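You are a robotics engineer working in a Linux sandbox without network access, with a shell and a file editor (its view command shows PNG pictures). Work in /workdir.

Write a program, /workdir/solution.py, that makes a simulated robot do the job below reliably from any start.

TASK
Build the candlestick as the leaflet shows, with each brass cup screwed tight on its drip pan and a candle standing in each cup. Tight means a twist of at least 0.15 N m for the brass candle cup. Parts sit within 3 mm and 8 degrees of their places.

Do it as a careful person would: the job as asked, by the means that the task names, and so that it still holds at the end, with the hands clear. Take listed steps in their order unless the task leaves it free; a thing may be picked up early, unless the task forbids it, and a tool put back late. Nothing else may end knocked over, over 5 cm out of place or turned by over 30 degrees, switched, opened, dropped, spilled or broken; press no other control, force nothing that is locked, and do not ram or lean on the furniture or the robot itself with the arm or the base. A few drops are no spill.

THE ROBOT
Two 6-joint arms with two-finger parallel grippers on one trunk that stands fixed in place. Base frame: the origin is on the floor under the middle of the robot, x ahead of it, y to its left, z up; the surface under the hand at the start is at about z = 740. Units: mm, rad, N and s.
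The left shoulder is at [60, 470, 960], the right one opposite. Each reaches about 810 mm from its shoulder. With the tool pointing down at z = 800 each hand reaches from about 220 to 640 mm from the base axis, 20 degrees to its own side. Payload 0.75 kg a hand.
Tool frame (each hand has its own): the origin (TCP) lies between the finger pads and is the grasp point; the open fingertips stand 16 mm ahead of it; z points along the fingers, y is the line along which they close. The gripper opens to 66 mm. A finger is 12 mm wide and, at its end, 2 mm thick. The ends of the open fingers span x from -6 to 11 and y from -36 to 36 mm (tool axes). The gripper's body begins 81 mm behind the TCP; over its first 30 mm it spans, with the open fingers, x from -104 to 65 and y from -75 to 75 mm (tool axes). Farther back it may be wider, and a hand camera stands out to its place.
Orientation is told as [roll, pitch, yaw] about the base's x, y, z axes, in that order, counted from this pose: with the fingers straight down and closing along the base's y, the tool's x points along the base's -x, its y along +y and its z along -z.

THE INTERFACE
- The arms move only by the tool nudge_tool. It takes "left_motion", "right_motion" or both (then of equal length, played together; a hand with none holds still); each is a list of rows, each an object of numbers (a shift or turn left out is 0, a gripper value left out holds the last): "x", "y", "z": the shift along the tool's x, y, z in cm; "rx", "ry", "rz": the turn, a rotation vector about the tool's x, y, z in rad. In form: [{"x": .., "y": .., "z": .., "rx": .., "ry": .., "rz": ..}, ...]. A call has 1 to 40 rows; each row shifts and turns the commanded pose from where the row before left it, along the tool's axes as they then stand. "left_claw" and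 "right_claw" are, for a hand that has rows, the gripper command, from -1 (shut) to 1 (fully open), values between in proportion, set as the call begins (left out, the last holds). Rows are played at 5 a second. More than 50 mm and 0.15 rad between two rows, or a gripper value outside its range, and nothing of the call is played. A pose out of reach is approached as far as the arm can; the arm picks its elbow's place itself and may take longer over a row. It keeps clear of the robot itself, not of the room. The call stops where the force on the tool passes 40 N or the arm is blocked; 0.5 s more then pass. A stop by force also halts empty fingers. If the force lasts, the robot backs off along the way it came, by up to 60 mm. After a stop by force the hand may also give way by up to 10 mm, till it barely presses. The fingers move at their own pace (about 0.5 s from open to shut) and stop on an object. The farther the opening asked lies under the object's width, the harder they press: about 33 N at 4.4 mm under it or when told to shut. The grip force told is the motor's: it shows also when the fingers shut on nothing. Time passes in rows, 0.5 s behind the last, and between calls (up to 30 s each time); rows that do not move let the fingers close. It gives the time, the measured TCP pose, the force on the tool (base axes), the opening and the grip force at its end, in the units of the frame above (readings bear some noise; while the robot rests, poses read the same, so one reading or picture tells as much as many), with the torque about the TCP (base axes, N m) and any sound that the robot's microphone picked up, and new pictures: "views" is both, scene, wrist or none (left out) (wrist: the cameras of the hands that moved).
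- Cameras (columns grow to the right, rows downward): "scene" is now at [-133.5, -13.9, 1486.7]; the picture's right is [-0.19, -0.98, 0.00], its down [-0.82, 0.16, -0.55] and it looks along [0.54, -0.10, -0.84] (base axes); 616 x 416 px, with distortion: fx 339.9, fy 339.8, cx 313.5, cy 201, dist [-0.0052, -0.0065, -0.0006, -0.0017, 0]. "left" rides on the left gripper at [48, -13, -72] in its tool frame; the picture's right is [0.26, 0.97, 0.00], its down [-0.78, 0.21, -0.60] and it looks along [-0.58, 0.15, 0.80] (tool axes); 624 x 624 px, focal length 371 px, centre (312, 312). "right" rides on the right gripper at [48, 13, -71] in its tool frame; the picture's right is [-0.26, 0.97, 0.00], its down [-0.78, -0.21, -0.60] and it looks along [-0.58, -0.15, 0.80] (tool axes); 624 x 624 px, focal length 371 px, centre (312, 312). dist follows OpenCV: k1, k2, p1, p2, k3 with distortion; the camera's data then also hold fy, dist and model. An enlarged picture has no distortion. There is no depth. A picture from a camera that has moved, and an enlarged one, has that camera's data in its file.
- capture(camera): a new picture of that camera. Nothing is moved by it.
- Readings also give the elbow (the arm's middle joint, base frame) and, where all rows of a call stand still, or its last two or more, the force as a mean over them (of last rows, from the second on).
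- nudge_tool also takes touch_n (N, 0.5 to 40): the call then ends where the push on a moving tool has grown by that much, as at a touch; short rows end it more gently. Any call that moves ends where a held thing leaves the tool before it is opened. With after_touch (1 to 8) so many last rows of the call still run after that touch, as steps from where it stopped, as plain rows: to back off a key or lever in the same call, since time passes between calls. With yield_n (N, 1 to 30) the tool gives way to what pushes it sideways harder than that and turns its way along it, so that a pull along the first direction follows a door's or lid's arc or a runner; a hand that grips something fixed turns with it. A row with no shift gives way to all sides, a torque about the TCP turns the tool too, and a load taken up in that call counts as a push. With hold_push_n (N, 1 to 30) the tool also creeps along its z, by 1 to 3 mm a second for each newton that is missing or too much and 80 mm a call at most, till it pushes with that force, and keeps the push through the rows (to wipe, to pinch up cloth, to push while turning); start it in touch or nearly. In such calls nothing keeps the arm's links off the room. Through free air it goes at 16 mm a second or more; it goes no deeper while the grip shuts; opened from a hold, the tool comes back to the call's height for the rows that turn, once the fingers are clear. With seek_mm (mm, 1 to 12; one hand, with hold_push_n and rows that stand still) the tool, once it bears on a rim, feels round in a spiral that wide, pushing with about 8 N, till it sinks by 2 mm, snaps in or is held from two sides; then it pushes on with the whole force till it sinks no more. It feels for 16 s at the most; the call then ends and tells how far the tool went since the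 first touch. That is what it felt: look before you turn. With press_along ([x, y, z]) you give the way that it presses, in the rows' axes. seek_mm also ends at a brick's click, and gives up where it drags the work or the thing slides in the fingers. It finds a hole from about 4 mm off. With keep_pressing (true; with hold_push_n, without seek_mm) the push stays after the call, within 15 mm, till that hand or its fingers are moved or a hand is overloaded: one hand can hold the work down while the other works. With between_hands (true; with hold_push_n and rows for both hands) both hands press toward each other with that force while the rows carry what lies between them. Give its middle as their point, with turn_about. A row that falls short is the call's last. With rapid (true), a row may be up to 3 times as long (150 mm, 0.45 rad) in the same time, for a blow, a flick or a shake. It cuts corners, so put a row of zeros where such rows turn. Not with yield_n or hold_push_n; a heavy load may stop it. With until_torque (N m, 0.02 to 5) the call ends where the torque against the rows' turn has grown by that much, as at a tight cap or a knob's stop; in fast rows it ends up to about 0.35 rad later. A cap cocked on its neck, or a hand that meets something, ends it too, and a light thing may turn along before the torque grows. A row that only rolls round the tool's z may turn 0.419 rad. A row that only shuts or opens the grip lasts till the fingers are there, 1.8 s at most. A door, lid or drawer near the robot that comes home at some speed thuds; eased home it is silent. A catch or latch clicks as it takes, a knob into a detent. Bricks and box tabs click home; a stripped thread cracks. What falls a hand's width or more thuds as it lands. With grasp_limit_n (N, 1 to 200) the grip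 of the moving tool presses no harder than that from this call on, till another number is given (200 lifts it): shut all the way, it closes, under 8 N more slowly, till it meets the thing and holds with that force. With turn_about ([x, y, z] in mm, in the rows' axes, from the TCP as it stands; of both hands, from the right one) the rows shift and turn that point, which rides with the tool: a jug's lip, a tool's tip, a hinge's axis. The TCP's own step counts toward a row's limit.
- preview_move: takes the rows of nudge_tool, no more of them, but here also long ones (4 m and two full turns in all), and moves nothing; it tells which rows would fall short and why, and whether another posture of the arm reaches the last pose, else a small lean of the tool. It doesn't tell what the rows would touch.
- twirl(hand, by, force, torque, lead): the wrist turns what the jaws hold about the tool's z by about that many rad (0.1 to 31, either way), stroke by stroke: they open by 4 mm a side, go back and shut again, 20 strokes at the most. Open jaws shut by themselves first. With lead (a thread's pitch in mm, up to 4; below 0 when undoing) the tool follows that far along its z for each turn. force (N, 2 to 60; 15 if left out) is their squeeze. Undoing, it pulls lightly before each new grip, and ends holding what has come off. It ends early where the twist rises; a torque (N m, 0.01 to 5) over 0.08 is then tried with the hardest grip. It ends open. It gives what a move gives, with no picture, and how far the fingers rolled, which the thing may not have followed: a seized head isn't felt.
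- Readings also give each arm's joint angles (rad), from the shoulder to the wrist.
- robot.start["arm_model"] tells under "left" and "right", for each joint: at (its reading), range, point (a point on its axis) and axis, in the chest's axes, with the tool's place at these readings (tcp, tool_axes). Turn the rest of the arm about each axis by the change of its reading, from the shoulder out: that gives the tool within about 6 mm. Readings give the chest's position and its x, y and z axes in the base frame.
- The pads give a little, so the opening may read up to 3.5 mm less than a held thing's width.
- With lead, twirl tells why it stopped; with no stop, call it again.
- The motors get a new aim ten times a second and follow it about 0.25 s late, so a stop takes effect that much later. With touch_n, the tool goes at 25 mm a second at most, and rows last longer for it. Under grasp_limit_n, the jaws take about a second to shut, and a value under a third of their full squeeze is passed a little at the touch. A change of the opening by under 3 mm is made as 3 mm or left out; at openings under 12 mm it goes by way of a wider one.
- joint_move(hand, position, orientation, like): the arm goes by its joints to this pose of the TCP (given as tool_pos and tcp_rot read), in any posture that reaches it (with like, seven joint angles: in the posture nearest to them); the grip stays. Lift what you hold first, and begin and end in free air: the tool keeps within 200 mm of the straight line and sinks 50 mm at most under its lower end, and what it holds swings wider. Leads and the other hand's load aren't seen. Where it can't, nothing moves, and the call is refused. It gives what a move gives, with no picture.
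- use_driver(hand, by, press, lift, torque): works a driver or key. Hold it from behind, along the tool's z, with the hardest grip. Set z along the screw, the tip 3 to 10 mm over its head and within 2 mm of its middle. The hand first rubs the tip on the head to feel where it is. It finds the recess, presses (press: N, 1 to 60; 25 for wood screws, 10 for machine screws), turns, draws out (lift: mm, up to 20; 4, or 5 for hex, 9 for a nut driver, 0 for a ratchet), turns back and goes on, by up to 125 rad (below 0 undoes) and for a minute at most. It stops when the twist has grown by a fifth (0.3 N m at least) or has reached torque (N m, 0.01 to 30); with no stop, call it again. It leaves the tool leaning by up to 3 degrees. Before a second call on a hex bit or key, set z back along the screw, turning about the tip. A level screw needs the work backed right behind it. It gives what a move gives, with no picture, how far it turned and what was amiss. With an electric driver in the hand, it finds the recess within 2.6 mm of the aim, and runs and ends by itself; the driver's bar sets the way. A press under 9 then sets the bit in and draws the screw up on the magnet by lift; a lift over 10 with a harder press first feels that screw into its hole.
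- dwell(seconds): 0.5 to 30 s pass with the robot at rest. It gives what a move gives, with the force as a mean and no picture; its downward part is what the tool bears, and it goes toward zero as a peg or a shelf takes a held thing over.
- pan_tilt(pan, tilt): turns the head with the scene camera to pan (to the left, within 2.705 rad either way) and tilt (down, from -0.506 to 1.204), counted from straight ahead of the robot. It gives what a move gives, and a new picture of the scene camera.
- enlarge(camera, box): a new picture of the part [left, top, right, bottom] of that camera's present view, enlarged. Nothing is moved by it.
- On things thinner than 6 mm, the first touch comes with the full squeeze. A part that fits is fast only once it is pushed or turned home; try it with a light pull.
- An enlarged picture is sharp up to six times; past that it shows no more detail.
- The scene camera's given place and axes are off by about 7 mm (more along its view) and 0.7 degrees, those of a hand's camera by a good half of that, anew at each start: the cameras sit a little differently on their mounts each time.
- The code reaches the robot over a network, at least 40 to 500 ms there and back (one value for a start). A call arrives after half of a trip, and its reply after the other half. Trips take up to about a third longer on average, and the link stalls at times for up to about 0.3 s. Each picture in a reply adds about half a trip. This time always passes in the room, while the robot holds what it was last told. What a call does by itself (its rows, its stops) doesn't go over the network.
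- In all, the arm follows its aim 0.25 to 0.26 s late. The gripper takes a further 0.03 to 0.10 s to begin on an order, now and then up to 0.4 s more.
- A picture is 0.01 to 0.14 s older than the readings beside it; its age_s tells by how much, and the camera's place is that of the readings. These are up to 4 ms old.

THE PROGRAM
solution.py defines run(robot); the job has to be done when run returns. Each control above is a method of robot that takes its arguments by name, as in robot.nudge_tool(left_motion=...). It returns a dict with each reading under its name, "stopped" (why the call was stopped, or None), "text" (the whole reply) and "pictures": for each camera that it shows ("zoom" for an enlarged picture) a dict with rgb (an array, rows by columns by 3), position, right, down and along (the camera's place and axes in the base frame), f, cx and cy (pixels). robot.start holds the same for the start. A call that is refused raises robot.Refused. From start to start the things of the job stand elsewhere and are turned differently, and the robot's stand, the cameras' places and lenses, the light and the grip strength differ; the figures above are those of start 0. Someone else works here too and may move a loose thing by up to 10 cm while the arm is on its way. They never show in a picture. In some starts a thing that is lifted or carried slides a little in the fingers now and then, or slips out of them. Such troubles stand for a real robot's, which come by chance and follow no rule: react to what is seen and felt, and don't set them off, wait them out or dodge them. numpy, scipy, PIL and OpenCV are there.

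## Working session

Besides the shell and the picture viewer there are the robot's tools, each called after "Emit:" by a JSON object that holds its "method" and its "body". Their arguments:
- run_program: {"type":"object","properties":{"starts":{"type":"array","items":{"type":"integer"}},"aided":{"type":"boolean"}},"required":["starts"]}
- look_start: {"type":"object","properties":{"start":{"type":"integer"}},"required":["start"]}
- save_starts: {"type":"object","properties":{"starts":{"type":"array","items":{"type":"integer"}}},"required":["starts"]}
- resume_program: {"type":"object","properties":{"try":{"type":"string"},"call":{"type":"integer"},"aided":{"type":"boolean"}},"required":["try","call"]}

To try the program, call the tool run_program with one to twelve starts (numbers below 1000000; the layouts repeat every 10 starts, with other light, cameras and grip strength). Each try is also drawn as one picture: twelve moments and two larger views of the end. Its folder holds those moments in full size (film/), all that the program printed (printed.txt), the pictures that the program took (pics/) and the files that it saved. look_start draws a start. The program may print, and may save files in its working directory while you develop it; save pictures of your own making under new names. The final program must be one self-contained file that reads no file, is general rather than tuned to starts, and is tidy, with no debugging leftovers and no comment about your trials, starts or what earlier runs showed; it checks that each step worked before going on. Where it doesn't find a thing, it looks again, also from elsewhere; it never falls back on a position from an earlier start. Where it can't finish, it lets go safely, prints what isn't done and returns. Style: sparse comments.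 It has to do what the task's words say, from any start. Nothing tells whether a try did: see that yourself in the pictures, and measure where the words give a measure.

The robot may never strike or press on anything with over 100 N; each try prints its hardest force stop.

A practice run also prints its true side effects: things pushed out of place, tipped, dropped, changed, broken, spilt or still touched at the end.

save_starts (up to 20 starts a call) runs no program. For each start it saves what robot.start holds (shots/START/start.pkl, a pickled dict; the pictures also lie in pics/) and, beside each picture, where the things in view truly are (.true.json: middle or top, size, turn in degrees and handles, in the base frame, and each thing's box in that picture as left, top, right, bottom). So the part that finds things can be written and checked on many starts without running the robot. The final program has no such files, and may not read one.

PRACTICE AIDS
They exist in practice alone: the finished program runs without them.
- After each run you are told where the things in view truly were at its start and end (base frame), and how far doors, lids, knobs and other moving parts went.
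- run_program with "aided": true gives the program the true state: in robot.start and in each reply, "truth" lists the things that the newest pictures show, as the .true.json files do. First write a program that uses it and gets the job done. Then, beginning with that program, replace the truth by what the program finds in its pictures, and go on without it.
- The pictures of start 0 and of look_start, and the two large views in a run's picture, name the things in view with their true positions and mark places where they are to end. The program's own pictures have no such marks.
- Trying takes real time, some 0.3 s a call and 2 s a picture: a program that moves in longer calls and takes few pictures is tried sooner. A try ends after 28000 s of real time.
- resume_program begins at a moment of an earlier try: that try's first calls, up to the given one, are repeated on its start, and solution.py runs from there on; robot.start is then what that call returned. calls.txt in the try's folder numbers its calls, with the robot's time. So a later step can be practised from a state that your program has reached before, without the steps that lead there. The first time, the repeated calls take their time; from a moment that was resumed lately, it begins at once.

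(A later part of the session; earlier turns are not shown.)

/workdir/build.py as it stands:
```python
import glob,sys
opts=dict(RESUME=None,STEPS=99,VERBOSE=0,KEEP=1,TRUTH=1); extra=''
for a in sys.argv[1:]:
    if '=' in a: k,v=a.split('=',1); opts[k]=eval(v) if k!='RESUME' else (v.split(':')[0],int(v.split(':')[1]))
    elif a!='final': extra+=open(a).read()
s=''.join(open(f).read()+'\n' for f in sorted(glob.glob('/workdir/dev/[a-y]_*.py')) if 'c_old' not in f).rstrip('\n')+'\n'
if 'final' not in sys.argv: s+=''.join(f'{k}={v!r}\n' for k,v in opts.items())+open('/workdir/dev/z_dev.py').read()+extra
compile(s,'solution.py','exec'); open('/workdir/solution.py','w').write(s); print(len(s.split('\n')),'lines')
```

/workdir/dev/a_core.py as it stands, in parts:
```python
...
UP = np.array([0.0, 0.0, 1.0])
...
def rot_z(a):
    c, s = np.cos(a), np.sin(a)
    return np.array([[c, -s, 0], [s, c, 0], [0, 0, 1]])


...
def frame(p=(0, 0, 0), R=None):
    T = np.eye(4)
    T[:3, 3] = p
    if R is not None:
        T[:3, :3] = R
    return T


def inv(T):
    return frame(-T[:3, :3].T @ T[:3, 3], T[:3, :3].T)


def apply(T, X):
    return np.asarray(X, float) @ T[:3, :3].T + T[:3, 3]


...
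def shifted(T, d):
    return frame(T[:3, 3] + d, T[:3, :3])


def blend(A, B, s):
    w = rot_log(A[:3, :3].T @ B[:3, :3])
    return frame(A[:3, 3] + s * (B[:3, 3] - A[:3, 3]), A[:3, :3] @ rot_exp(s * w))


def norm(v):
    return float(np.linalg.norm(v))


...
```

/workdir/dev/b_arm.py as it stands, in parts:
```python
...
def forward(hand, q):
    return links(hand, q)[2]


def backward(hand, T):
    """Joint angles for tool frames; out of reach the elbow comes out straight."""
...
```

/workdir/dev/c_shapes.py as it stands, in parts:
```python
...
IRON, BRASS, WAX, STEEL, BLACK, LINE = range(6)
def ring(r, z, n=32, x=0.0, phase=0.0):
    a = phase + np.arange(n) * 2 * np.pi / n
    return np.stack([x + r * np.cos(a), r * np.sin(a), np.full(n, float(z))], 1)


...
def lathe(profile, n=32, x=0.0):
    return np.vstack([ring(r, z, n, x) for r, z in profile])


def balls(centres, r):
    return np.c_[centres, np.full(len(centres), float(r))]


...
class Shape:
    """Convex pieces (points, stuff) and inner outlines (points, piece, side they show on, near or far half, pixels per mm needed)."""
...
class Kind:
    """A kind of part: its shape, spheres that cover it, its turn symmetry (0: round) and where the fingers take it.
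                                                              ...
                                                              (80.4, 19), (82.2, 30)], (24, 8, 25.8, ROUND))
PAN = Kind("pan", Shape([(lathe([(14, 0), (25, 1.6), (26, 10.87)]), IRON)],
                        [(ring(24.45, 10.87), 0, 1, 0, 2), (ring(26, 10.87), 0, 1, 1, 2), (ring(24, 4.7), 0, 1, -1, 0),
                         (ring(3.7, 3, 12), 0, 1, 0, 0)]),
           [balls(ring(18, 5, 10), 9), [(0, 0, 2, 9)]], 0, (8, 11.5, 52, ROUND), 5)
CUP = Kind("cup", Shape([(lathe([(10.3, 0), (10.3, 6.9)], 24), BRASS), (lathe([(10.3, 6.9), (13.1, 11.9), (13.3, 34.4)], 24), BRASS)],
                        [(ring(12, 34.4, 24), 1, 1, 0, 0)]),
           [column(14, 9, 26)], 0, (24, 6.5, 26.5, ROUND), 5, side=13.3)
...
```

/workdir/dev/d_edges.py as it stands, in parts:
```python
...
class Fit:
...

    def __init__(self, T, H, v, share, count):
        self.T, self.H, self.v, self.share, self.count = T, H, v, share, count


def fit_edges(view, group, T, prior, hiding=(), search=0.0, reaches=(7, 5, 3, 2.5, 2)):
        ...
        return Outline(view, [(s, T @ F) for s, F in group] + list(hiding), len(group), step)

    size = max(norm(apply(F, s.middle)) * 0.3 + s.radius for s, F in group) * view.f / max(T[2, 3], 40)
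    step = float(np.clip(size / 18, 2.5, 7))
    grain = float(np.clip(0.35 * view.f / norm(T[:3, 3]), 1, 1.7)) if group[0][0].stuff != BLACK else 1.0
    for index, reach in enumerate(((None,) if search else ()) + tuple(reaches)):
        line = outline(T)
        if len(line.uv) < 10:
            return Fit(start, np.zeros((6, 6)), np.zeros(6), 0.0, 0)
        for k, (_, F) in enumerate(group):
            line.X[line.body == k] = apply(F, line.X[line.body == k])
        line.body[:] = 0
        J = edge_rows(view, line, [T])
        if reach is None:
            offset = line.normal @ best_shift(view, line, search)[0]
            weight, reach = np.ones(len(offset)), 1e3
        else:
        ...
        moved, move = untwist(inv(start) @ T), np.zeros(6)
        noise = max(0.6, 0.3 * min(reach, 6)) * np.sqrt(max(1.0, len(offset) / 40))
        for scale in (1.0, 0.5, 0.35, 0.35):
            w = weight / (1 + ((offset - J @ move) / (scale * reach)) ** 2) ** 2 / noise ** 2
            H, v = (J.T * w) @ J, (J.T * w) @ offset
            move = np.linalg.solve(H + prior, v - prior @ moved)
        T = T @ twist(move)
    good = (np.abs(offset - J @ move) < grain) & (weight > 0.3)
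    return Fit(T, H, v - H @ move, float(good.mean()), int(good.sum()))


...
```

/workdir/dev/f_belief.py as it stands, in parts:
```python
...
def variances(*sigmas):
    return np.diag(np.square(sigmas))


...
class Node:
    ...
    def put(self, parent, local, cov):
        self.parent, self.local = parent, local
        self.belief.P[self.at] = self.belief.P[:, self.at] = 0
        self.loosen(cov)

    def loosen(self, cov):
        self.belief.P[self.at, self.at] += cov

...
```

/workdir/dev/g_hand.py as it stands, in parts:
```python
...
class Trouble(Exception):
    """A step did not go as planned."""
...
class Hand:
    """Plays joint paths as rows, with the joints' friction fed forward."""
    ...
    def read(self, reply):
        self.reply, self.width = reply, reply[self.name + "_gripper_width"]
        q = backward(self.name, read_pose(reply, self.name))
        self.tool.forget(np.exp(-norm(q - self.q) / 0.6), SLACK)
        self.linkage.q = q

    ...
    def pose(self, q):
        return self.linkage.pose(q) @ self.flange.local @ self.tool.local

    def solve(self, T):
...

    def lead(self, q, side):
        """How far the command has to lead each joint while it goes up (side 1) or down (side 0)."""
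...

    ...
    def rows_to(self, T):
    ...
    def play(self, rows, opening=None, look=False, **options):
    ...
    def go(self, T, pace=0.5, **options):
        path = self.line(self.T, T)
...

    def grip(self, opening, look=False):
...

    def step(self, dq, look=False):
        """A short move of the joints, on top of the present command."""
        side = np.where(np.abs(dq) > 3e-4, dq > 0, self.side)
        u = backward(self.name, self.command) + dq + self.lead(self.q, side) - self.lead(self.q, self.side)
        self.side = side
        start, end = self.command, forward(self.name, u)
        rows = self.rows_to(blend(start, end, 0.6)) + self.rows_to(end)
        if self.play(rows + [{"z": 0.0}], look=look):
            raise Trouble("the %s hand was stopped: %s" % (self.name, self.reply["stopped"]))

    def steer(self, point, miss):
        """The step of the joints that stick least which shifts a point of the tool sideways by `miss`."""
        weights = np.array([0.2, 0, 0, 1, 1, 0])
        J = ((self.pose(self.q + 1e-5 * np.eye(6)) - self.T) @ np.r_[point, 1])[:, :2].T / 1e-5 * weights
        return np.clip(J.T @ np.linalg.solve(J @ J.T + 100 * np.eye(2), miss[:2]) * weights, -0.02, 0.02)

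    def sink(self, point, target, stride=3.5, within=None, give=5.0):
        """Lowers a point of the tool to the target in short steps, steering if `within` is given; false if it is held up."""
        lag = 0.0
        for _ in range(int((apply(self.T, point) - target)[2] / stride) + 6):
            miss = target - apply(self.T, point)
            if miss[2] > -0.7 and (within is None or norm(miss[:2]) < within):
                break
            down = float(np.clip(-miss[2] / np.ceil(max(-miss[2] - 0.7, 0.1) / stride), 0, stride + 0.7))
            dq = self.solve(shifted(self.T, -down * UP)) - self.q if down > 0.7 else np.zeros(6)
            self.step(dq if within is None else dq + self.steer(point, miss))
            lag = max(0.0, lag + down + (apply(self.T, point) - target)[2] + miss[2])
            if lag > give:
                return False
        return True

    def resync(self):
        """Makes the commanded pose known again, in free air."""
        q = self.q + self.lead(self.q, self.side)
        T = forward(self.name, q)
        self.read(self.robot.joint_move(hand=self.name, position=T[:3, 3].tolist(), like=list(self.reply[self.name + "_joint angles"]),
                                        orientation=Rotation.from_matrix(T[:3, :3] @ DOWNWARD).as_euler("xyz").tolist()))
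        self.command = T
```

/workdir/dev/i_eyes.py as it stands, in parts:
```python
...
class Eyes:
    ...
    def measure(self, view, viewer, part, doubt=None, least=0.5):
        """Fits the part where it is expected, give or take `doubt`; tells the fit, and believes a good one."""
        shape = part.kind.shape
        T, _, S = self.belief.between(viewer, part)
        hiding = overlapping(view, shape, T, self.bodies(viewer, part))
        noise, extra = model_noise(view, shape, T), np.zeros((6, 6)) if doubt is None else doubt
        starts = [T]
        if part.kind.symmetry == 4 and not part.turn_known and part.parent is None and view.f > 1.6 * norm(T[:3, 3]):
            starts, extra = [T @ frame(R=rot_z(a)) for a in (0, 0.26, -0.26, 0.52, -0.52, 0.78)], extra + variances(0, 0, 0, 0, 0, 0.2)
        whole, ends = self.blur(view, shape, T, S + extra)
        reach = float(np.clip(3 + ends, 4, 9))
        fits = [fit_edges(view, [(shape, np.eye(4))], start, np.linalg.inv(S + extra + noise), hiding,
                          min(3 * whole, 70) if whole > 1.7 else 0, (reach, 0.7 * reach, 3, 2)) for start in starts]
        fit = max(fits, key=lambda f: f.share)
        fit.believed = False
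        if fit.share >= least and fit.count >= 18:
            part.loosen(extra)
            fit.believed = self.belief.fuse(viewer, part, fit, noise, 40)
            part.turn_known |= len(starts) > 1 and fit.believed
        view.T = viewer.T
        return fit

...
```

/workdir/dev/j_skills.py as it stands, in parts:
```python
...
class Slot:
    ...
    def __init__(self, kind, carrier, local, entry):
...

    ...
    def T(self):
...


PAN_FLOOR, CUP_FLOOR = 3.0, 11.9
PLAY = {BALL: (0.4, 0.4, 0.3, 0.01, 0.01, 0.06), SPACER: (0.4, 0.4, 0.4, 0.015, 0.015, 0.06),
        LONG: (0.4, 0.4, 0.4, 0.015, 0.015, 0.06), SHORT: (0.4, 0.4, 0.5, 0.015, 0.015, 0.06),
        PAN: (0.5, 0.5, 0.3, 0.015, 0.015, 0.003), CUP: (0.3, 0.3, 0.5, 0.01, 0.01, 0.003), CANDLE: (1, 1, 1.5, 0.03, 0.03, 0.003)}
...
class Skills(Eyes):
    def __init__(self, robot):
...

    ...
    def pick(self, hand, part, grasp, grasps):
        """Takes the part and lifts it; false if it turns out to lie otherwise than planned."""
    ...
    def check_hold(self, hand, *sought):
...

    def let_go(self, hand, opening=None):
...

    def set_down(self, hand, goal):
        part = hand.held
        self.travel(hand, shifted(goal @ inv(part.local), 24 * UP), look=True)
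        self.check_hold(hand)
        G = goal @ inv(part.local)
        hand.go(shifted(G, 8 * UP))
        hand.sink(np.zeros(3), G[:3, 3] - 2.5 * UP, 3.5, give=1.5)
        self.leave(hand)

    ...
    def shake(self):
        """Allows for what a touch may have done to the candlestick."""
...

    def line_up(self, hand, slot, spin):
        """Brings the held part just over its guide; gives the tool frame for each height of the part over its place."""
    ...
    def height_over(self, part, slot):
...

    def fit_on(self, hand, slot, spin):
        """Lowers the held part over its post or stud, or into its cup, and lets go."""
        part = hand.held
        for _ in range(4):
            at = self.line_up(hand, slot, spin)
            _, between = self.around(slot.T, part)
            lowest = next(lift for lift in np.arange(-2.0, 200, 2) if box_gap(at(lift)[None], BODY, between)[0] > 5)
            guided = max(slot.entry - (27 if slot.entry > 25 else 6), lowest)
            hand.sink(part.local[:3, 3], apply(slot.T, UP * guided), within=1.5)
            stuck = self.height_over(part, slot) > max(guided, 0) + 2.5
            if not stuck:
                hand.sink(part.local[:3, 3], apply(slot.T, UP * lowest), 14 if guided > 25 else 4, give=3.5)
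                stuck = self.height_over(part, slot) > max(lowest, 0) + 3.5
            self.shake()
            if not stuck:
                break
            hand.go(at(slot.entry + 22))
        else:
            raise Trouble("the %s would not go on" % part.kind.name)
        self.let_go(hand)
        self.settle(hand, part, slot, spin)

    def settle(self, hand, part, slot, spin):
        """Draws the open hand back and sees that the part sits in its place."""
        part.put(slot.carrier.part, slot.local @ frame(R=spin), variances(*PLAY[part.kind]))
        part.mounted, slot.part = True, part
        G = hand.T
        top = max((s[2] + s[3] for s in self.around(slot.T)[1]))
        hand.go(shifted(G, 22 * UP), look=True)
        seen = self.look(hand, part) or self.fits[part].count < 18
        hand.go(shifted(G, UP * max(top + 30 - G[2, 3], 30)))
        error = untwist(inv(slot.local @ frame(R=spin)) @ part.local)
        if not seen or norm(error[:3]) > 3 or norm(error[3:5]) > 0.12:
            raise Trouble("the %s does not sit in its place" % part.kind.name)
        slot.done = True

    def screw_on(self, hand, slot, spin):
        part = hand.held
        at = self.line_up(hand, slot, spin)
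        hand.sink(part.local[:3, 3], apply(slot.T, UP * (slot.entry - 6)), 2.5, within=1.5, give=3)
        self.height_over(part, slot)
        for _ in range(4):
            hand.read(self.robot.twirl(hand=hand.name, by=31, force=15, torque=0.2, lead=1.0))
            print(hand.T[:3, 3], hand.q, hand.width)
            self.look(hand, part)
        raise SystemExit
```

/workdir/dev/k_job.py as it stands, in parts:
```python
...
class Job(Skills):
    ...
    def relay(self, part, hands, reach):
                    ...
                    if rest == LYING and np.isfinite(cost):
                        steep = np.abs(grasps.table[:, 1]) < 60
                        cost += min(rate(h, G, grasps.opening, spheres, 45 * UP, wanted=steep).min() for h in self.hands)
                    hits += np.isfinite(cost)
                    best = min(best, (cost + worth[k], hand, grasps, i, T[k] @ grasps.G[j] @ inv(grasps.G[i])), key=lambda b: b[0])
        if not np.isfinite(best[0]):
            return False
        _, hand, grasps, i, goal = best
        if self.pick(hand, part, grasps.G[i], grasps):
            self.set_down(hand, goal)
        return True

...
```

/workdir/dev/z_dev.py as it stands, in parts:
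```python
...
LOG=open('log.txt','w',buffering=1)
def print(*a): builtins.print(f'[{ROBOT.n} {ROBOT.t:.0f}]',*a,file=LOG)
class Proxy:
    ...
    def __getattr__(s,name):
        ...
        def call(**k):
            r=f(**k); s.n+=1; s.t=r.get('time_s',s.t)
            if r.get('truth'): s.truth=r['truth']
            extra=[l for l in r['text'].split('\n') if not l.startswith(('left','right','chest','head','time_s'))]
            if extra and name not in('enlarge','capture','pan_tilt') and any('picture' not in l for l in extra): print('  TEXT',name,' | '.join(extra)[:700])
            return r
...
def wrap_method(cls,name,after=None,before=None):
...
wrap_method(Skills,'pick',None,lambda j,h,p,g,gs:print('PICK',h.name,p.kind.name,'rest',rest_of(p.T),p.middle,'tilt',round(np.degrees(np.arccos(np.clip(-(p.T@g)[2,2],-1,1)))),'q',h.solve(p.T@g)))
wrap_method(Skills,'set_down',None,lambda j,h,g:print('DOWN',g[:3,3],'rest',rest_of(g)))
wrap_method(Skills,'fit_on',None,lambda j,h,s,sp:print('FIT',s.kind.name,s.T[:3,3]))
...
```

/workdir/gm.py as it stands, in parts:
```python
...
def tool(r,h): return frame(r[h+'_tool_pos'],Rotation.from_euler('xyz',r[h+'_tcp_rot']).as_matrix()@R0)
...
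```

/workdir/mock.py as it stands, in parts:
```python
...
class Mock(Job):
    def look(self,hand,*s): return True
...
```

```bash
cd /workdir; python3 - <<'E'
p='dev/c_shapes.py'; s=open(p).read()
a=s.index('PAN = Kind('); b=s.index('           [balls(ring(18')
s=s[:a]+'''PAN = Kind("pan", Shape([(lathe([(14, 0), (25.05, 2.8), (26.1, 10.8)]), IRON)],
                        [(ring(24.5, 10.8), 0, 1, 0, 2), (ring(26.1, 10.8), 0, 1, 1, 2), (ring(23.6, 4.55), 0, 1, -1, 0),
                         (ring(3.63, 2.9, 12), 0, 1, 0, 0)]),
'''+s[b:]
open(p,'w').write(s)

p='dev/g_hand.py'; s=open(p).read()
a=s.index('    def step(self'); b=s.index('    def resync(self')
s=s[:a]+'''    def step(self, dq, look=False):
        """A short move of the joints, on top of the present command."""
        side = np.where(np.abs(dq) > 3e-4, dq > 0, self.side)
        u = backward(self.name, self.command) + dq + self.lead(self.q, side) - self.lead(self.q, self.side)
        if side[1] > self.side[1]:
            u[1] = min(u[1], self.q[1] + dq[1] + 0.008)
        self.side = side
        start, end = self.command, forward(self.name, u)
        rows = self.rows_to(blend(start, end, 0.6)) + self.rows_to(end)
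        if self.play(rows + [{"z": 0.0}], look=look):
            raise Trouble("the %s hand was stopped: %s" % (self.name, self.reply["stopped"]))

    def descent(self, point, down, sideways):
        """The joint step that lowers a point of the tool and shifts it; the big joints are not reversed for a little."""
        dq = self.solve(shifted(self.T, -down * UP)) - self.q
        J = ((self.pose(self.q + 1e-5 * np.eye(6)) - self.T) @ np.r_[point, 1])[:, :3].T / 1e-5
        weights = np.array([0.2, 0, 0, 1, 1, 0])
        for j in (1, 2):
            if (dq[j] > 0) != self.side[j] and abs(J[2, j] * dq[j]) < 0.45 * down:
                dq[3 - j] += np.clip(dq[j] * J[2, j] / J[2, 3 - j], -0.005, 0.005)
                dq[j] = 0
                break
        miss, J = sideways[:2] - J[:2] @ dq, J[:2] * weights
        return dq + np.clip(J.T @ np.linalg.solve(J @ J.T + 100 * np.eye(2), miss) * weights, -0.02, 0.02)

    def sink(self, point, target, stride=3.5, within=None, give=6.0):
        """Lowers a point of the tool to the target in short steps, steering if `within` is given; false if it is held up."""
        lag = 0.0
        for _ in range(int((apply(self.T, point) - target)[2] / stride) + 5):
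            miss = target - apply(self.T, point)
            if miss[2] > -0.8 and (within is None or norm(miss[:2]) < within):
                break
            down = -miss[2] / np.ceil((-miss[2] - 0.79) / stride) if miss[2] <= -0.8 else 0.0
            self.step(self.descent(point, down, miss * (0.8 if within else 0)))
            lag = max(0.0, lag + down + (apply(self.T, point) - target)[2] + miss[2])
            if lag > give:
                return False
        return True

    def roll(self, angle, pace=1.0, lower=0.0, **options):
        """Turns the last joint alone, while the command goes down by `lower`."""
        count = int(abs(angle) / (0.41 * pace)) + 1
        start, rows = self.q[5], self.rows_to(shifted(self.command, -lower * UP)) if lower else []
        self.command = self.command @ frame(R=rot_z(angle))
        self.side[5] = angle > 0
        self.play(rows + [{"rz": angle / count}] * count, **options)
        return self.q[5] - start

'''+s[b:]
open(p,'w').write(s)

p='dev/j_skills.py'; s=open(p).read()
s=s.replace("hand.sink(np.zeros(3), G[:3, 3] - 2.5 * UP, 3.5, give=1.5)","hand.sink(np.zeros(3), G[:3, 3] - 1.0 * UP, give=4)")
s=s.replace("14 if guided > 25 else 4, give=3.5)","14 if guided > 25 else 4, give=4)")
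a=s.index('    def screw_on(')
s=s[:a]+'''    def screw_on(self, hand, slot, spin):
        part = hand.held
        q = hand.solve(slot.T @ frame(UP * (slot.entry + 10), spin) @ inv(part.local))
        spin = rot_z(q[5] + 2.75) @ spin
        at = self.line_up(hand, slot, spin)
        print("ecc", (hand.flange.local @ hand.tool.local @ part.local)[:3, 2:].T, hand.q)
        hand.sink(part.local[:3, 3], apply(slot.T, UP * (slot.entry - 6)), 2.5, within=1.5, give=4)
        self.height_over(part, slot)
        def tell(tag):
            print(tag, hand.T[:3, 3], hand.q[5].round(2), "F", np.array(hand.reply[hand.name + "_ft_force"]), "M", hand.reply[hand.name + "_wrist_torque"], hand.width, hand.reply["stopped"])
        for _ in range(2):
            hand.roll(2.75, 0.6)
            tell("first")
        self.look(hand, part)
        base = hand.command.copy()
        for _ in range(3):
            hand.step(hand.solve(shifted(hand.T, 4 * UP)) - hand.q)
            tell("pull")
        hand.play(hand.rows_to(base) + [{"z": 0.0}]); tell("back")
        for stroke in range(14):
            hand.grip(35); tell("open")
            hand.roll(-2.75 - hand.q[5])
            hand.grip(0, look=stroke % 3 == 0); tell("shut")
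            if stroke % 3 == 0:
                self.look(hand, part)
            hand.roll(2.75 - hand.q[5], until_torque=0.2); tell("turn")
            if hand.reply["stopped"]:
                break
        hand.grip(40); tell("open")
        self.look(hand, part)
        raise SystemExit
'''
open(p,'w').write(s)

p='dev/k_job.py'; s=open(p).read()
s=s.replace('''        if self.pick(hand, part, grasps.G[i], grasps):
            spin =''','''        on_axis = frame(hand.flange.local[:3, 3] * (1, 1, 0) * (kind is CUP))
        if self.pick(hand, part, grasps.G[i] @ on_axis, grasps):
            spin =''')
open(p,'w').write(s)
E
ls runs/015_start0/c*.pkl; python3 build.py STEPS=30 VERBOSE=1 RESUME=015_start0:453
```

```text
runs/015_start0/c398.pkl
runs/015_start0/c428.pkl
runs/015_start0/c453.pkl
1954 lines
```

Emit:
{"method": "resume_program", "body": {"try": "015_start0", "call": 453, "aided": true}}

```text
start 0: the program ran to its end; ended at 1028 s after 42 calls; force stops 0; side effects: none; picture: runs/017_start0/film.png
truly, at the start (base frame, mm): candlestick foot middle [556.0, -28.0, 819.0], turned -9.0 degrees; iron ball middle [675.0, -402.0, 760.0], turned 21.0 degrees; long candle arm middle [310.0, -45.0, 769.0], turned -90.0 degrees; brass spacer middle [622.0, -162.0, 757.0], turned -176.0 degrees; short candle arm middle [377.0, 124.0, 767.0], turned 175.0 degrees; drip pan middle [345.0, 299.0, 745.0], turned 69.0 degrees; beeswax candle middle [377.0, -75.0, 779.0], turned -37.0 degrees; drip pan middle [626.0, 253.0, 745.0], turned -19.0 degrees; beeswax candle middle [344.0, -313.0, 779.0], turned 104.0 degrees; drip pan middle [529.0, 264.0, 745.0], turned 25.0 degrees; beeswax candle middle [526.0, -342.0, 779.0],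 turned -162.0 degrees; drip pan middle [387.0, 200.0, 745.0], turned 64.0 degrees; beeswax candle middle [481.0, -221.0, 779.0], turned -45.0 degrees; drip pan middle [534.0, 181.0, 745.0], turned -3.0 degrees; beeswax candle middle [517.0, -134.0, 779.0], turned -18.0 degrees; brass candle cup middle [404.0, 29.0, 753.0], turned -19.0 degrees
truly, at the end (base frame, mm): candlestick foot middle [333.0, -56.0, 819.0], turned 3.0 degrees; iron ball middle [332.0, -56.0, 782.0], turned 4.0 degrees; long candle arm middle [333.0, -56.0, 800.0], turned 94.0 degrees; brass spacer middle [333.0, -56.0, 835.0], turned -86.0 degrees; short candle arm middle [333.0, -56.0, 857.0], turned -177.0 degrees; drip pan middle [333.0, -56.0, 890.0], turned -3.0 degrees; beeswax candle middle [407.0, -269.0, 779.0], turned -128.0 degrees; drip pan middle [341.0, -174.0, 822.0], turned -30.0 degrees; beeswax candle middle [344.0, -313.0, 779.0], turned 104.0 degrees; drip pan middle [251.0, -60.0, 869.0], turned 75.0 degrees; beeswax candle middle [526.0, -342.0, 779.0], turned -162.0 degrees; drip pan middle [325.0, 61.0, 821.0], turned 9.0 degrees; beeswax candle middle [481.0, -221.0, 779.0], turned -45.0 degrees; drip pan middle [416.0, -51.0, 870.0], turned 46.0 degrees; beeswax candle middle [517.0, -134.0, 779.0], turned -18.0 degrees; brass candle cup middle [325.0, 62.0, 836.0], turned 120.0 degrees
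calls 495 cpu 1
```

```bash
cd /workdir; cat runs/017_start0/log.txt | grep -v "  grip\|  mv\|^  " | cut -c1-300
```

```text
[453 936] STEP cpu 0
[453 936] PICK left cup rest 0 [450.5  58.7 757.2] tilt 0 q [-0.8 -0.4  0.7  0.1  1.2 -2.1]
[455 946]   look l cup0.90/130 d[ 0.2 -0.1  0.1] r[-0. -0.  0.] e[6.5 1.7 0.2]
[458 951]   sink True 0.3,0.1,9.7 -1.3,0.7,3.4 -0.3,-0.5,0.6 Fz 3.5
[461 958]   look l cup0.92/100 d[ 0.1 -0.4  0.5] r[-0.1 -0.1 -0.1] e[7.5 0.3 0.7] lon0.50!/6 d[-0.2 -0.3  0.3] r[ 0.3 -0.  -0. ] e[7.7 1.  0.4]y0 pan0.98
[463 961]   look l cup0.99/105 d[ 0.  -0.2  0.2] r[-0.1 -0.   0.1] e[7.5 0.6 1.1]t1 lon0.97/29 d[ 0.1 -0.1  0. ] r[ 0.1 -0.1 -0.1] e[7.8 1.  0.4]y0 pan1.00
[466 966]   sink True -0.7,-0.8,10.6 -1.0,-0.6,7.8 -0.1,-0.1,4.1 0.0,0.2,0.6 Fz 2.2
[466 966] ecc [[-0.  -0.  -1. ]
 [-0.1  0.  29.5]] [-1.  -0.8  1.2  0.1  1.2 -2.8]
[470 971]   sink True 0.0,0.1,8.6 0.3,0.0,6.3 0.1,0.3,4.5 0.0,0.3,2.0 -0.1,0.5,0.6 Fz 3.2
[470 971]   height 4.4 lateral [-0.5 -0.1]
[471 975] first [331.7  66.8 853.1] -0.03 F [-0.9  4.3  3.8] M [-0.12, -0.16, 0.01] 25.6 None
[472 978] first [336.5  60.8 852.4] 2.72 F [-0.7  3.9  1.3] M [-0.11, -0.06, 0.05] 25.5 None
[473 978]   look l cup0.97/102 d[-0.1  0.   0. ] r[-0.2 -0.1  0.1] e[8.1 0.8 1.6]t1 lon0.83! foo0.76 pan0.76
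[474 980] pull [336.2  60.  855.7] 2.73 F [ 0.   0.1 -8.9] M [-0.09, -0.15, 0.05] 25.5 None
[475 981] pull [335.9  60.1 858. ] 2.73 F [  2.7  -3.5 -11. ] M [-0.04, -0.21, 0.03] 25.3 None
[476 983] pull [335.   59.1 860.4] 2.73 F [  1.5  -5.2 -11.2] M [0.0, -0.27, 0.04] 25.5 None
[477 984] back [335.   60.7 854.4] 2.73 F [-3.7  7.1  1.7] M [-0.31, -0.08, -0.01] 25.3 None
[478 986] open [335.2  60.9 853.9] 2.73 F [-0.4 -0.5  2.8] M [0.17, 0.16, 0.0] 35.4 None
[480 991] shut [332.7  59.2 851.3] -2.74 F [-1.4  2.2  0.5] M [-0.16, -0.02, 0.0] 26.2 None
[480 991]   look l cup0.95/104 d[0.  0.2 1.9] r[-0.4 -0.2  0.2] e[ 8.2 -0.   1.1] pan0.95
[481 995] turn [335.   60.6 850.4] 2.73 F [-1.9  1.7  0.1] M [0.0, -0.09, 0.03] 26.1 None
[482 997] open [335.1  60.7 850.2] 2.74 F [-1.1  2.6  0.6] M [-0.14, -0.04, -0.02] 35.1 None
[484 1002] shut [332.5  59.6 849.3] -2.74 F [ 1.4 -2.4  3.8] M [0.15, 0.09, 0.01] 26.6 None
[485 1006] turn [335.   61.2 849.2] 2.73 F [ 1.1 -2.8  0.6] M [0.14, -0.02, 0.01] 26.6 None
[486 1007] open [334.8  61.5 849.2] 2.74 F [-2.1  3.  -0.1] M [-0.25, -0.08, 0.03] 34.5 None
[488 1012] shut [332.5  59.9 848.8] -2.75 F [ 0.7 -1.6  2.1] M [0.13, 0.07, -0.02] 25.9 None
[489 1016] turn [335.   61.3 848.7] 2.74 F [ 2.  -3.   2.1] M [0.15, 0.06, 0.1] 25.9 None
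[490 1017] open [335.1  61.3 848.8] 2.75 F [-2.7  4.2  0.2] M [-0.24, -0.09, 0.07] 34.9 None
[492 1022] shut [332.3  60.7 848.5] -2.75 F [-3.4  7.6  1.3] M [-0.06, -0.06, -0.06] 25.9 None
[492 1022]   look l cup0.74/78 d[-0.1  0.1 -0.8] r[0.9 0.3 0.3] e[7.5 2.6 0.7] pan0.94
[493 1026]   TEXT nudge_tool stopped in row 11 (left hand): the torque grew by the amount asked; the commanded pose is now the measured one
[493 1026] turn [332.7  66.6 848.3] 0.74 F [-1.7  2.3 -0.2] M [-0.13, -0.15, -0.32] 25.9 stopped in row 11 (left hand): the torque grew by the amount asked; the commanded pose is now the measured one
[494 1027] open [332.8  66.2 848.2] 0.71 F [ 2.5 -4.4  1.7] M [0.22, 0.17, 0.03] 39.8 None
[495 1027]   look l cup0.72/108 d[-0.   0.2  0.1] r[-0.2 -0.2  0.2] e[7.4 0.6 0.7] lon0.00! sho0.94 pan0.90 foo1.00 pan0.94 spa0.98 pan0.00!
[495 1027] Traceback (most recent call last):
SystemExit
```

```bash
cd /workdir; cat > x2.py <<'E'
def run(robot):
    def tell(tag,r):
        builtins.print(tag,r['left_joint angles'][6],r['left_wrist_torque'][2],r['left_ft_force'],r['stopped'],[l for l in r['text'].split('\n') if 'sound' in l or 'hear' in l],file=LOG)
    S={'z':0.0}
    def undo(n,d=-0.02):
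        out=[]
        for i in range(n):
            r=robot.nudge_tool(left_motion=[{'rz':d},S,S]); out.append('%.3f:%.2f'%(r['left_joint angles'][6],r['left_wrist_torque'][2]))
            if r.get('sounds') or 'crack' in r['text']: out.append('CRACK')
        builtins.print(' '.join(out),file=LOG); return r
    tell('start',robot.start)
    builtins.print([t for t in robot.start.get('truth',[]) if 'cup' in t['name']],list(robot.start),file=LOG)
    undo(16)
    tell('back',robot.nudge_tool(left_motion=[{'rz':-0.3}]*3))
    tell('slow',robot.nudge_tool(left_motion=[{'rz':0.08}]*30,until_torque=0.2))
    undo(14)
    tell('back',robot.nudge_tool(left_motion=[{'rz':-0.3}]*3))
    tell('mid',robot.nudge_tool(left_motion=[{'rz':0.25}]*10,until_torque=0.2))
    undo(14)
    tell('slow',robot.nudge_tool(left_motion=[{'rz':0.08}]*20,until_torque=0.2))
    r=undo(24,0.04)
    builtins.print(r['text'][-300:],file=LOG)
E
python3 build.py x2.py
```

```text
1976 lines
```

Emit:
{"method": "resume_program", "body": {"try": "017_start0", "call": 493, "aided": true}}

```text
start 0: the program ran to its end; ended at 1135 s after 73 calls; force stops 0; side effects: light cup is still touched; picture: runs/018_start0/film.png
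truly, at the start (base frame, mm): candlestick foot middle [556.0, -28.0, 819.0], turned -9.0 degrees; iron ball middle [675.0, -402.0, 760.0], turned 21.0 degrees; long candle arm middle [310.0, -45.0, 769.0], turned -90.0 degrees; brass spacer middle [622.0, -162.0, 757.0], turned -176.0 degrees; short candle arm middle [377.0, 124.0, 767.0], turned 175.0 degrees; drip pan middle [345.0, 299.0, 745.0], turned 69.0 degrees; beeswax candle middle [377.0, -75.0, 779.0], turned -37.0 degrees; drip pan middle [626.0, 253.0, 745.0], turned -19.0 degrees; beeswax candle middle [344.0, -313.0, 779.0], turned 104.0 degrees; drip pan middle [529.0, 264.0, 745.0], turned 25.0 degrees; beeswax candle middle [526.0, -342.0, 779.0], turned -162.0 degrees; drip pan middle [387.0, 200.0, 745.0], turned 64.0 degrees; beeswax candle middle [481.0, -221.0, 779.0], turned -45.0 degrees; drip pan middle [534.0, 181.0, 745.0], turned -3.0 degrees; beeswax candle middle [517.0, -134.0, 779.0], turned -18.0 degrees; brass candle cup middle [404.0, 29.0, 753.0], turned -19.0 degrees
truly, at the end (base frame, mm): candlestick foot middle [333.0, -56.0, 819.0], turned 3.0 degrees; iron ball middle [333.0, -56.0, 782.0], turned 4.0 degrees; long candle arm middle [333.0, -56.0, 801.0], turned 95.0 degrees; brass spacer middle [333.0, -56.0, 835.0], turned -85.0 degrees; short candle arm middle [333.0, -56.0, 857.0], turned -175.0 degrees; drip pan middle [333.0, -56.0, 890.0], turned -1.0 degrees; beeswax candle middle [407.0, -269.0, 779.0], turned -128.0 degrees; drip pan middle [344.0, -174.0, 822.0], turned -29.0 degrees; beeswax candle middle [344.0, -313.0, 779.0], turned 104.0 degrees; drip pan middle [251.0, -63.0, 870.0], turned 77.0 degrees; beeswax candle middle [526.0, -342.0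, 779.0], turned -162.0 degrees; drip pan middle [323.0, 61.0, 821.0], turned 10.0 degrees; beeswax candle middle [481.0, -221.0, 779.0], turned -45.0 degrees; drip pan middle [416.0, -48.0, 869.0], turned 48.0 degrees; beeswax candle middle [517.0, -134.0, 779.0], turned -18.0 degrees; brass candle cup middle [323.0, 62.0, 835.0], turned 125.0 degrees
```

```bash
cd /workdir; cat runs/018_start0/log.txt | cut -c1-900
```

```text
start -0.744 -0.32 [-2.6, 1.1, -0.1] stopped in row 11 (left hand): the torque grew by the amount asked; the commanded pose is now the measured one []
[{'name': 'brass candle cup', 'centre': [325.0, 62.0, 836.0], 'size': [27.0, 27.0, 34.0], 'yaw': 120.0, 'tilt': 0, 'foot_top_z': [819.0, 853.0]}] ['stopped', 'text', 'time_s', 'left_tool_pos', 'left_tcp_rot', 'left_ft_force', 'left_wrist_torque', 'left_gripper_width', 'left_grip_force', 'left_joint angles', 'left_elbow', 'right_tool_pos', 'right_tcp_rot', 'right_ft_force', 'right_wrist_torque', 'right_gripper_width', 'right_grip_force', 'right_joint angles', 'right_elbow', "left joints allow a turn about the tool's z of", 'chest position', 'chest axes', 'head pan, tilt', 'stopped in row 11 (left hand)', 'truth', 'pictures', 'arm_model']
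-0.714:-0.28 -0.698:-0.35 -0.677:-0.32 -0.658:-0.36 -0.641:-0.36 -0.623:-0.45 -0.604:-0.44 -0.581:-0.39 -0.562:-0.46 -0.538:-0.44 -0.522:-0.38 -0.494:-0.33 -0.475:-0.33 -0.454:-0.27 -0.429:-0.27 -0.412:-0.25
back 0.497 -0.05 [-1.9, 1.6, 0.5] None []
slow -0.518 -0.11 [-2.6, 2.7, -1.9] stopped in row 14 (left hand): the torque grew by the amount asked; the commanded pose is now the measured one []
-0.506:-0.17 -0.485:-0.19 -0.463:-0.19 -0.438:-0.16 -0.419:-0.17 -0.398:-0.18 -0.377:-0.12 -0.360:-0.15 -0.335:-0.14 -0.318:-0.11 -0.293:-0.11 -0.278:-0.07 -0.251:-0.11 -0.236:-0.06
back 0.661 -0.03 [0.2, -1.3, 1.1] None []
mid -0.611 -0.4 [-1.5, 0.1, 2.6] stopped in row 7 (left hand): the torque grew by the amount asked; the commanded pose is now the measured one []
-0.586:-0.43 -0.562:-0.39 -0.539:-0.32 -0.522:-0.30 -0.496:-0.24 -0.475:-0.26 -0.456:-0.24 -0.435:-0.15 -0.412:-0.20 -0.387:-0.13 -0.370:-0.14 -0.346:-0.13 -0.328:-0.13 -0.307:-0.11
slow -0.515 -0.13 [-1.9, 2.9, -1.0] stopped in row 4 (left hand): the torque grew by the amount asked; the commanded pose is now the measured one []
-0.522:0.26 -0.565:0.25 -0.597:0.29 -0.639:0.37 -0.677:0.38 -0.716:0.40 -0.759:0.37 -0.794:0.33 -0.848:0.24 -0.883:0.24 -0.930:0.10 -0.969:0.23 -1.007:0.21 -1.049:0.13 -1.082:0.27 -1.122:0.32 -1.152:0.35 -1.210:0.14 -1.236:0.38 -1.286:0.17 -1.312:0.36 -1.368:0.19 -1.436:-0.27 -1.468:-0.17
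ngles: [-0.141, -0.476, 0.0, 2.037, 0.003, 1.616, 0.017]
right_elbow: [-24.2, -458.0, 1253.9]
left joints allow a turn about the tool's z of: [1.571, -4.538]
chest position: [-0.1, 0.1, 960.0]
chest axes: [[1.0, 0.0, 0.0001], [0.0, 1.0, -0.0002], [-0.0001, 0.0002, 1.0]]
head pan, tilt: [0.002, 0.88]
```

```bash
cd /workdir
python3 - <<'E'
p='dev/j_skills.py'; s=open(p).read()
a=s.index('    def screw_on(')
s=s[:a]+'''    def screw_on(self, hand, slot, spin):
        """Sets the cup on its stud and gives it the first turn without letting go."""
        part = hand.held
        q = hand.solve(slot.T @ frame(UP * (slot.entry + 10), spin) @ inv(part.local))
        spin = rot_z(q[5] + STROKE) @ spin
        for _ in range(4):
            at = self.line_up(hand, slot, spin)
            hand.sink(part.local[:3, 3], apply(slot.T, UP * 2.5), 2.5, within=1.2, give=3.5)
            self.shake()
            hand.roll(STROKE - hand.q[5], 0.7, look=True)
            if self.check_hold(hand) and self.height_over(part, slot) < slot.entry - 3.3:
                break
            hand.roll(-STROKE - hand.q[5])
            hand.go(at(slot.entry + 22))
        else:
            raise Trouble("the cup would not go on its stud")
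        self.let_go(hand, 36)
        self.mount(part, slot, np.eye(3))
        part.local, slot.lifted = shifted(part.local, 3.5 * UP), True
        self.tighten(hand, slot)

    def tighten(self, hand, slot):
        """Turns the cup stroke by stroke, with the open fingers round it, until the wrist feels it tight."""
        part, grip = slot.part, CUP.grip[0] + CUP.grip[1]
        for stroke in range(10):
            hand.roll(-STROKE - hand.q[5], look=True)
            self.shake()
            part.loosen(variances(0, 0, 0.8, 0, 0, 0))
            self.look(hand, part)
            hand.sink(-hand.flange.local[:3, 3], apply(part.T, UP * grip), within=1.2)
            if not -3 < hand.grip(0) - CUP.grip[2] < 2:
                hand.grip(44)
                hand.go(shifted(hand.T, 45 * UP))
                self.unmount(slot)
                raise Trouble("the cup came off its stud")
            hand.roll(STROKE - hand.q[5], until_torque=0.17)
            twist_felt = hand.felt_twist()
            for _ in range(6 if hand.reply["stopped"] or twist_felt > 0.15 else 0):
                if twist_felt < TIGHT and hand.q[5] < STROKE + 0.1:
                    hand.roll(0.09, rest=2)
                    twist_felt = max(twist_felt, hand.felt_twist())
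            hand.grip(36)
            if twist_felt > 0.85 * TIGHT:
                break
        else:
            raise Trouble("the cup does not come tight")
        self.settle(hand, part, slot, np.eye(3))
'''
s=s.replace("PAN_FLOOR, CUP_FLOOR = 3.0, 11.9\n","PAN_FLOOR, CUP_FLOOR = 3.0, 11.9\nSTROKE, TIGHT = 2.7, 0.3\n")
s=s.replace('''    def settle(self, hand, part, slot, spin):
        """Draws the open hand back and sees that the part sits in its place."""
        part.put(slot.carrier.part, slot.local @ frame(R=spin), variances(*PLAY[part.kind]))
        part.mounted, slot.part = True, part
''','''    def mount(self, part, slot, spin):
        part.put(slot.carrier.part, slot.local @ frame(R=spin), variances(*PLAY[part.kind]))
        part.mounted, slot.part = True, part

    def unmount(self, slot):
        slot.part.mounted = slot.part.known = slot.done = False
        slot.part = None

    def settle(self, hand, part, slot, spin):
        """Draws the open hand back and sees that the part sits in its place."""
        self.mount(part, slot, spin)
''')
s=s.replace("self.fits[part].count < 18\n","self.fits[part].points < 30\n").replace("part.local, slot.lifted = shifted(part.local, 3.5 * UP), True","part.local = shifted(part.local, 3.5 * UP)")
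open(p,'w').write(s)

p='dev/g_hand.py'; s=open(p).read()
a=s.index('    def roll(self')
s=s[:a]+'''    def roll(self, angle, pace=1.0, rest=0, **options):
        """Turns the last joint alone."""
        count = int(abs(angle) / (0.41 * pace)) + 1
        self.command = self.command @ frame(R=rot_z(angle))
        self.side[5] = angle > 0
        self.play([{"rz": float(angle / count)}] * count + [{"z": 0.0}] * rest, **options)

    def felt_twist(self):
        return -float(np.dot(self.reply[self.name + "_wrist_torque"], self.T[:3, 2]))
'''
open(p,'w').write(s)
p='dev/d_edges.py'; s=open(p).read()
s=s.replace('''    def __init__(self, T, H, v, share, count):
        self.T, self.H, self.v, self.share, self.count = T, H, v, share, count
''','''    def __init__(self, T, H, v, count, points):
        self.T, self.H, self.v, self.count, self.points = T, H, v, count, points
        self.share, self.believed = count / max(points, 1), False
''').replace("np.zeros(6), 0.0, 0)","np.zeros(6), 0, 0)").replace("float(good.mean()), int(good.sum()))","int(good.sum()), len(good))")
open(p,'w').write(s)
p='dev/i_eyes.py'; s=open(p).read()
s=s.replace("        fit.believed = False\n","")
open(p,'w').write(s)
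p='dev/z_dev.py'; s=open(p).read()
s=s.replace("wrap_method(Skills,'set_down'","wrap_method(Hand,'roll',lambda h,r,a,*x,**k:print('  roll',round(a,2),'->',h.q[5].round(2),'M',round(h.felt_twist(),2),(h.reply['stopped'] or '')[:12]))\nwrap_method(Skills,'screw_on',None,lambda j,h,s,sp:print('SCREW',s.T[:3,3]))\nwrap_method(Skills,'set_down'")
s=s.replace("and any('picture' not in l for l in extra)","and any('picture' not in l and 'torque grew' not in l for l in extra)")
open(p,'w').write(s)
E
python3 build.py STEPS=30 VERBOSE=0 RESUME=015_start0:453
```

```text
1973 lines
```

Emit:
{"method": "resume_program", "body": {"try": "015_start0", "call": 453, "aided": true}}

```text
start 0: the program ran to its end; ended at 1039 s after 47 calls; force stops 0; side effects: none; picture: runs/019_start0/film.png
truly, at the start (base frame, mm): candlestick foot middle [556.0, -28.0, 819.0], turned -9.0 degrees; iron ball middle [675.0, -402.0, 760.0], turned 21.0 degrees; long candle arm middle [310.0, -45.0, 769.0], turned -90.0 degrees; brass spacer middle [622.0, -162.0, 757.0], turned -176.0 degrees; short candle arm middle [377.0, 124.0, 767.0], turned 175.0 degrees; drip pan middle [345.0, 299.0, 745.0], turned 69.0 degrees; beeswax candle middle [377.0, -75.0, 779.0], turned -37.0 degrees; drip pan middle [626.0, 253.0, 745.0], turned -19.0 degrees; beeswax candle middle [344.0, -313.0, 779.0], turned 104.0 degrees; drip pan middle [529.0, 264.0, 745.0], turned 25.0 degrees; beeswax candle middle [526.0, -342.0, 779.0], turned -162.0 degrees; drip pan middle [387.0, 200.0, 745.0], turned 64.0 degrees; beeswax candle middle [481.0, -221.0, 779.0], turned -45.0 degrees; drip pan middle [534.0, 181.0, 745.0], turned -3.0 degrees; beeswax candle middle [517.0, -134.0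, 779.0], turned -18.0 degrees; brass candle cup middle [404.0, 29.0, 753.0], turned -19.0 degrees
truly, at the end (base frame, mm): candlestick foot middle [333.0, -56.0, 819.0], turned 3.0 degrees; iron ball middle [332.0, -56.0, 782.0], turned 4.0 degrees; long candle arm middle [332.0, -55.0, 800.0], turned 92.0 degrees; brass spacer middle [332.0, -55.0, 835.0], turned -88.0 degrees; short candle arm middle [332.0, -55.0, 857.0], turned -178.0 degrees; drip pan middle [332.0, -55.0, 890.0], turned -5.0 degrees; beeswax candle middle [407.0, -269.0, 779.0], turned -128.0 degrees; drip pan middle [335.0, -174.0, 822.0], turned -32.0 degrees; beeswax candle middle [344.0, -313.0, 779.0], turned 104.0 degrees; drip pan middle [250.0, -57.0, 869.0], turned 73.0 degrees; beeswax candle middle [526.0, -342.0, 779.0], turned -162.0 degrees; drip pan middle [329.0, 63.0, 821.0], turned 9.0 degrees; beeswax candle middle [481.0, -221.0, 779.0], turned -45.0 degrees; drip pan middle [415.0, -52.0, 870.0], turned 45.0 degrees; beeswax candle middle [517.0, -134.0, 779.0], turned -18.0 degrees; brass candle cup middle [329.0, 63.0, 835.0], turned 113.0 degrees
calls 500 cpu 2
```

```bash
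cd /workdir; cat > lg.sh <<'E'
#!/bin/bash
# brief log
grep -v "  grip\|    mv\|STEP\|roll -" runs/$1/log.txt | sed -E 's/(\] e\[[^]]*\][yt0-9-]*|r\[[^]]*\])( [a-z]{3}[01]\.[0-9]{2}!?)+$/\1/; s/ r\[[^]]*\]//g; s/  +/ /g; s/^\[([0-9]+) [0-9]+\]/\1/; s/sink (True|False) ([^ ]+) .* ([^ ]+ [^ ]+ Fz)/sink \1 \2 .. \3/' | cut -c1-${2:-170}
E
chmod +x lg.sh; ./lg.sh 019_start0 | awk '/PICK/{n++} n<=1 || !/look|roll 5|sink True.*Fz/ || n>=6'
```

```text
453 PICK left cup rest 0 [450.5 58.7 757.2] tilt 0 q [-0.8 -0.4 0.7 0.1 1.2 -2.1]
455 look l cup0.89/126 d[ 0.1 -0.1 0.2] e[6.5 1.7 0.2]
460 sink True -1.2,1.8,7.5 .. -0.1,1.8,-2.6 -0.1,0.5,-2.8 Fz 1.7
462 SCREW [332. 62.9 818.3]
463 look l cup0.96/100 d[ 0.1 -0.9 0.3] e[7.6 0.4 1.3]t1 lon0.64!/7 d[-0.2 -0.3 0.3] e[7.7 1. 0.4]y0
465 look l cup1.00/104 d[ 0. -0.2 0.2] e[7.8 0.3 1.5] lon0.94/32 d[-0.1 0. 0.1] e[7.7 1.1 0.5]y0
468 sink True -1.4,-0.2,8.9 .. 0.0,-0.1,2.6 0.2,0.3,0.3 Fz 3.4
474 sink True 0.3,0.3,9.7 .. -0.2,0.4,1.2 0.1,1.1,-0.9 Fz 5.8
475 roll 5.4 -> 2.69 M 0.04 
475 look l cup0.90/93 d[-0.1 0. 0.5] e[7.4 0.6 1. ]t2
475 height 1.4 lateral [-0.6 0.3]
477 look l cup0.97/128 d[-0.8 -0.4 0.1] e[7.5 0.6 1.2]t1
477 sink True -0.4,0.9,-9.2 Fz 1.4
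479 roll 5.4 -> 2.69 M 0.04 
481 look l cup0.96/131 d[ 0.1 -0.2 -0. ] e[7.6 0.4 1.1]
482 sink True -1.1,0.9,-10.0 0.1,0.8,-10.3 Fz 1.9
484 roll 5.39 -> 2.69 M -0.0 
486 look l cup0.96/130 d[ 0.9 0.2 -1. ] e[7.5 0.6 1.2]
486 sink True -0.8,0.3,-9.6 Fz 0.2
488 roll 5.39 -> 2.68 M 0.03 
490 look l cup0.98/129 d[-0.1 0.1 -1.4] e[7.4 0.7 0.8]
492 sink True -1.0,1.2,-9.9 -1.0,1.0,-9.9 0.2,-0.3,-9.7 Fz 0.6
494 roll 5.4 -> 1.3 M -0.41 stopped in r
495 roll 0.09 -> 1.34 M 0.21 
496 roll 0.09 -> 1.43 M 0.29 
497 roll 0.09 -> 1.51 M 0.39 
499 look l cup0.84/121 d[3.6 1.6 0.7] e[7.8 1.2 1.7]
500 solution.py", line 1855, in step
 self.build([slot for slot in open_slots if slot.kind is open_slots[0].kind])
 ~~~~~~~~~~^^^^^^^^^^^^^^^^^^^^^^^^^^^^^^^^^^^^^^^^^^^^^^^^^^^^^^^^^^^^^^^^^^
 File "solution.py", line 1842, in build
 (self.screw_on if kind is CUP else self.fit_on)(hand, slot, spin)
 ~~~~~~~~~~~~~~~~~~~~~~~~~~~~~~~~~~~~~~~~~~~~~~~^^^^^^^^^^^^^^^^^^
 File "solution.py", line 1900, in g
 r=f(self,*a,**k)
 File "solution.py", line 1541, in screw_on
 self.tighten(hand, slot)
 ~~~~~~~~~~~~^^^^^^^^^^^^
 File "solution.py", line 1568, in tighten
 self.settle(hand, part, slot, np.eye(3))
 ~~~~~~~~~~~^^^^^^^^^^^^^^^^^^^^^^^^^^^^^
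 File "solution.py", line 1900, in g
 r=f(self,*a,**k)
 File "solution.py", line 1519, in settle
 raise Trouble("the %s does not sit in its place" % part.kind.name)
<run_path>.Trouble: the cup does not sit in its place
```

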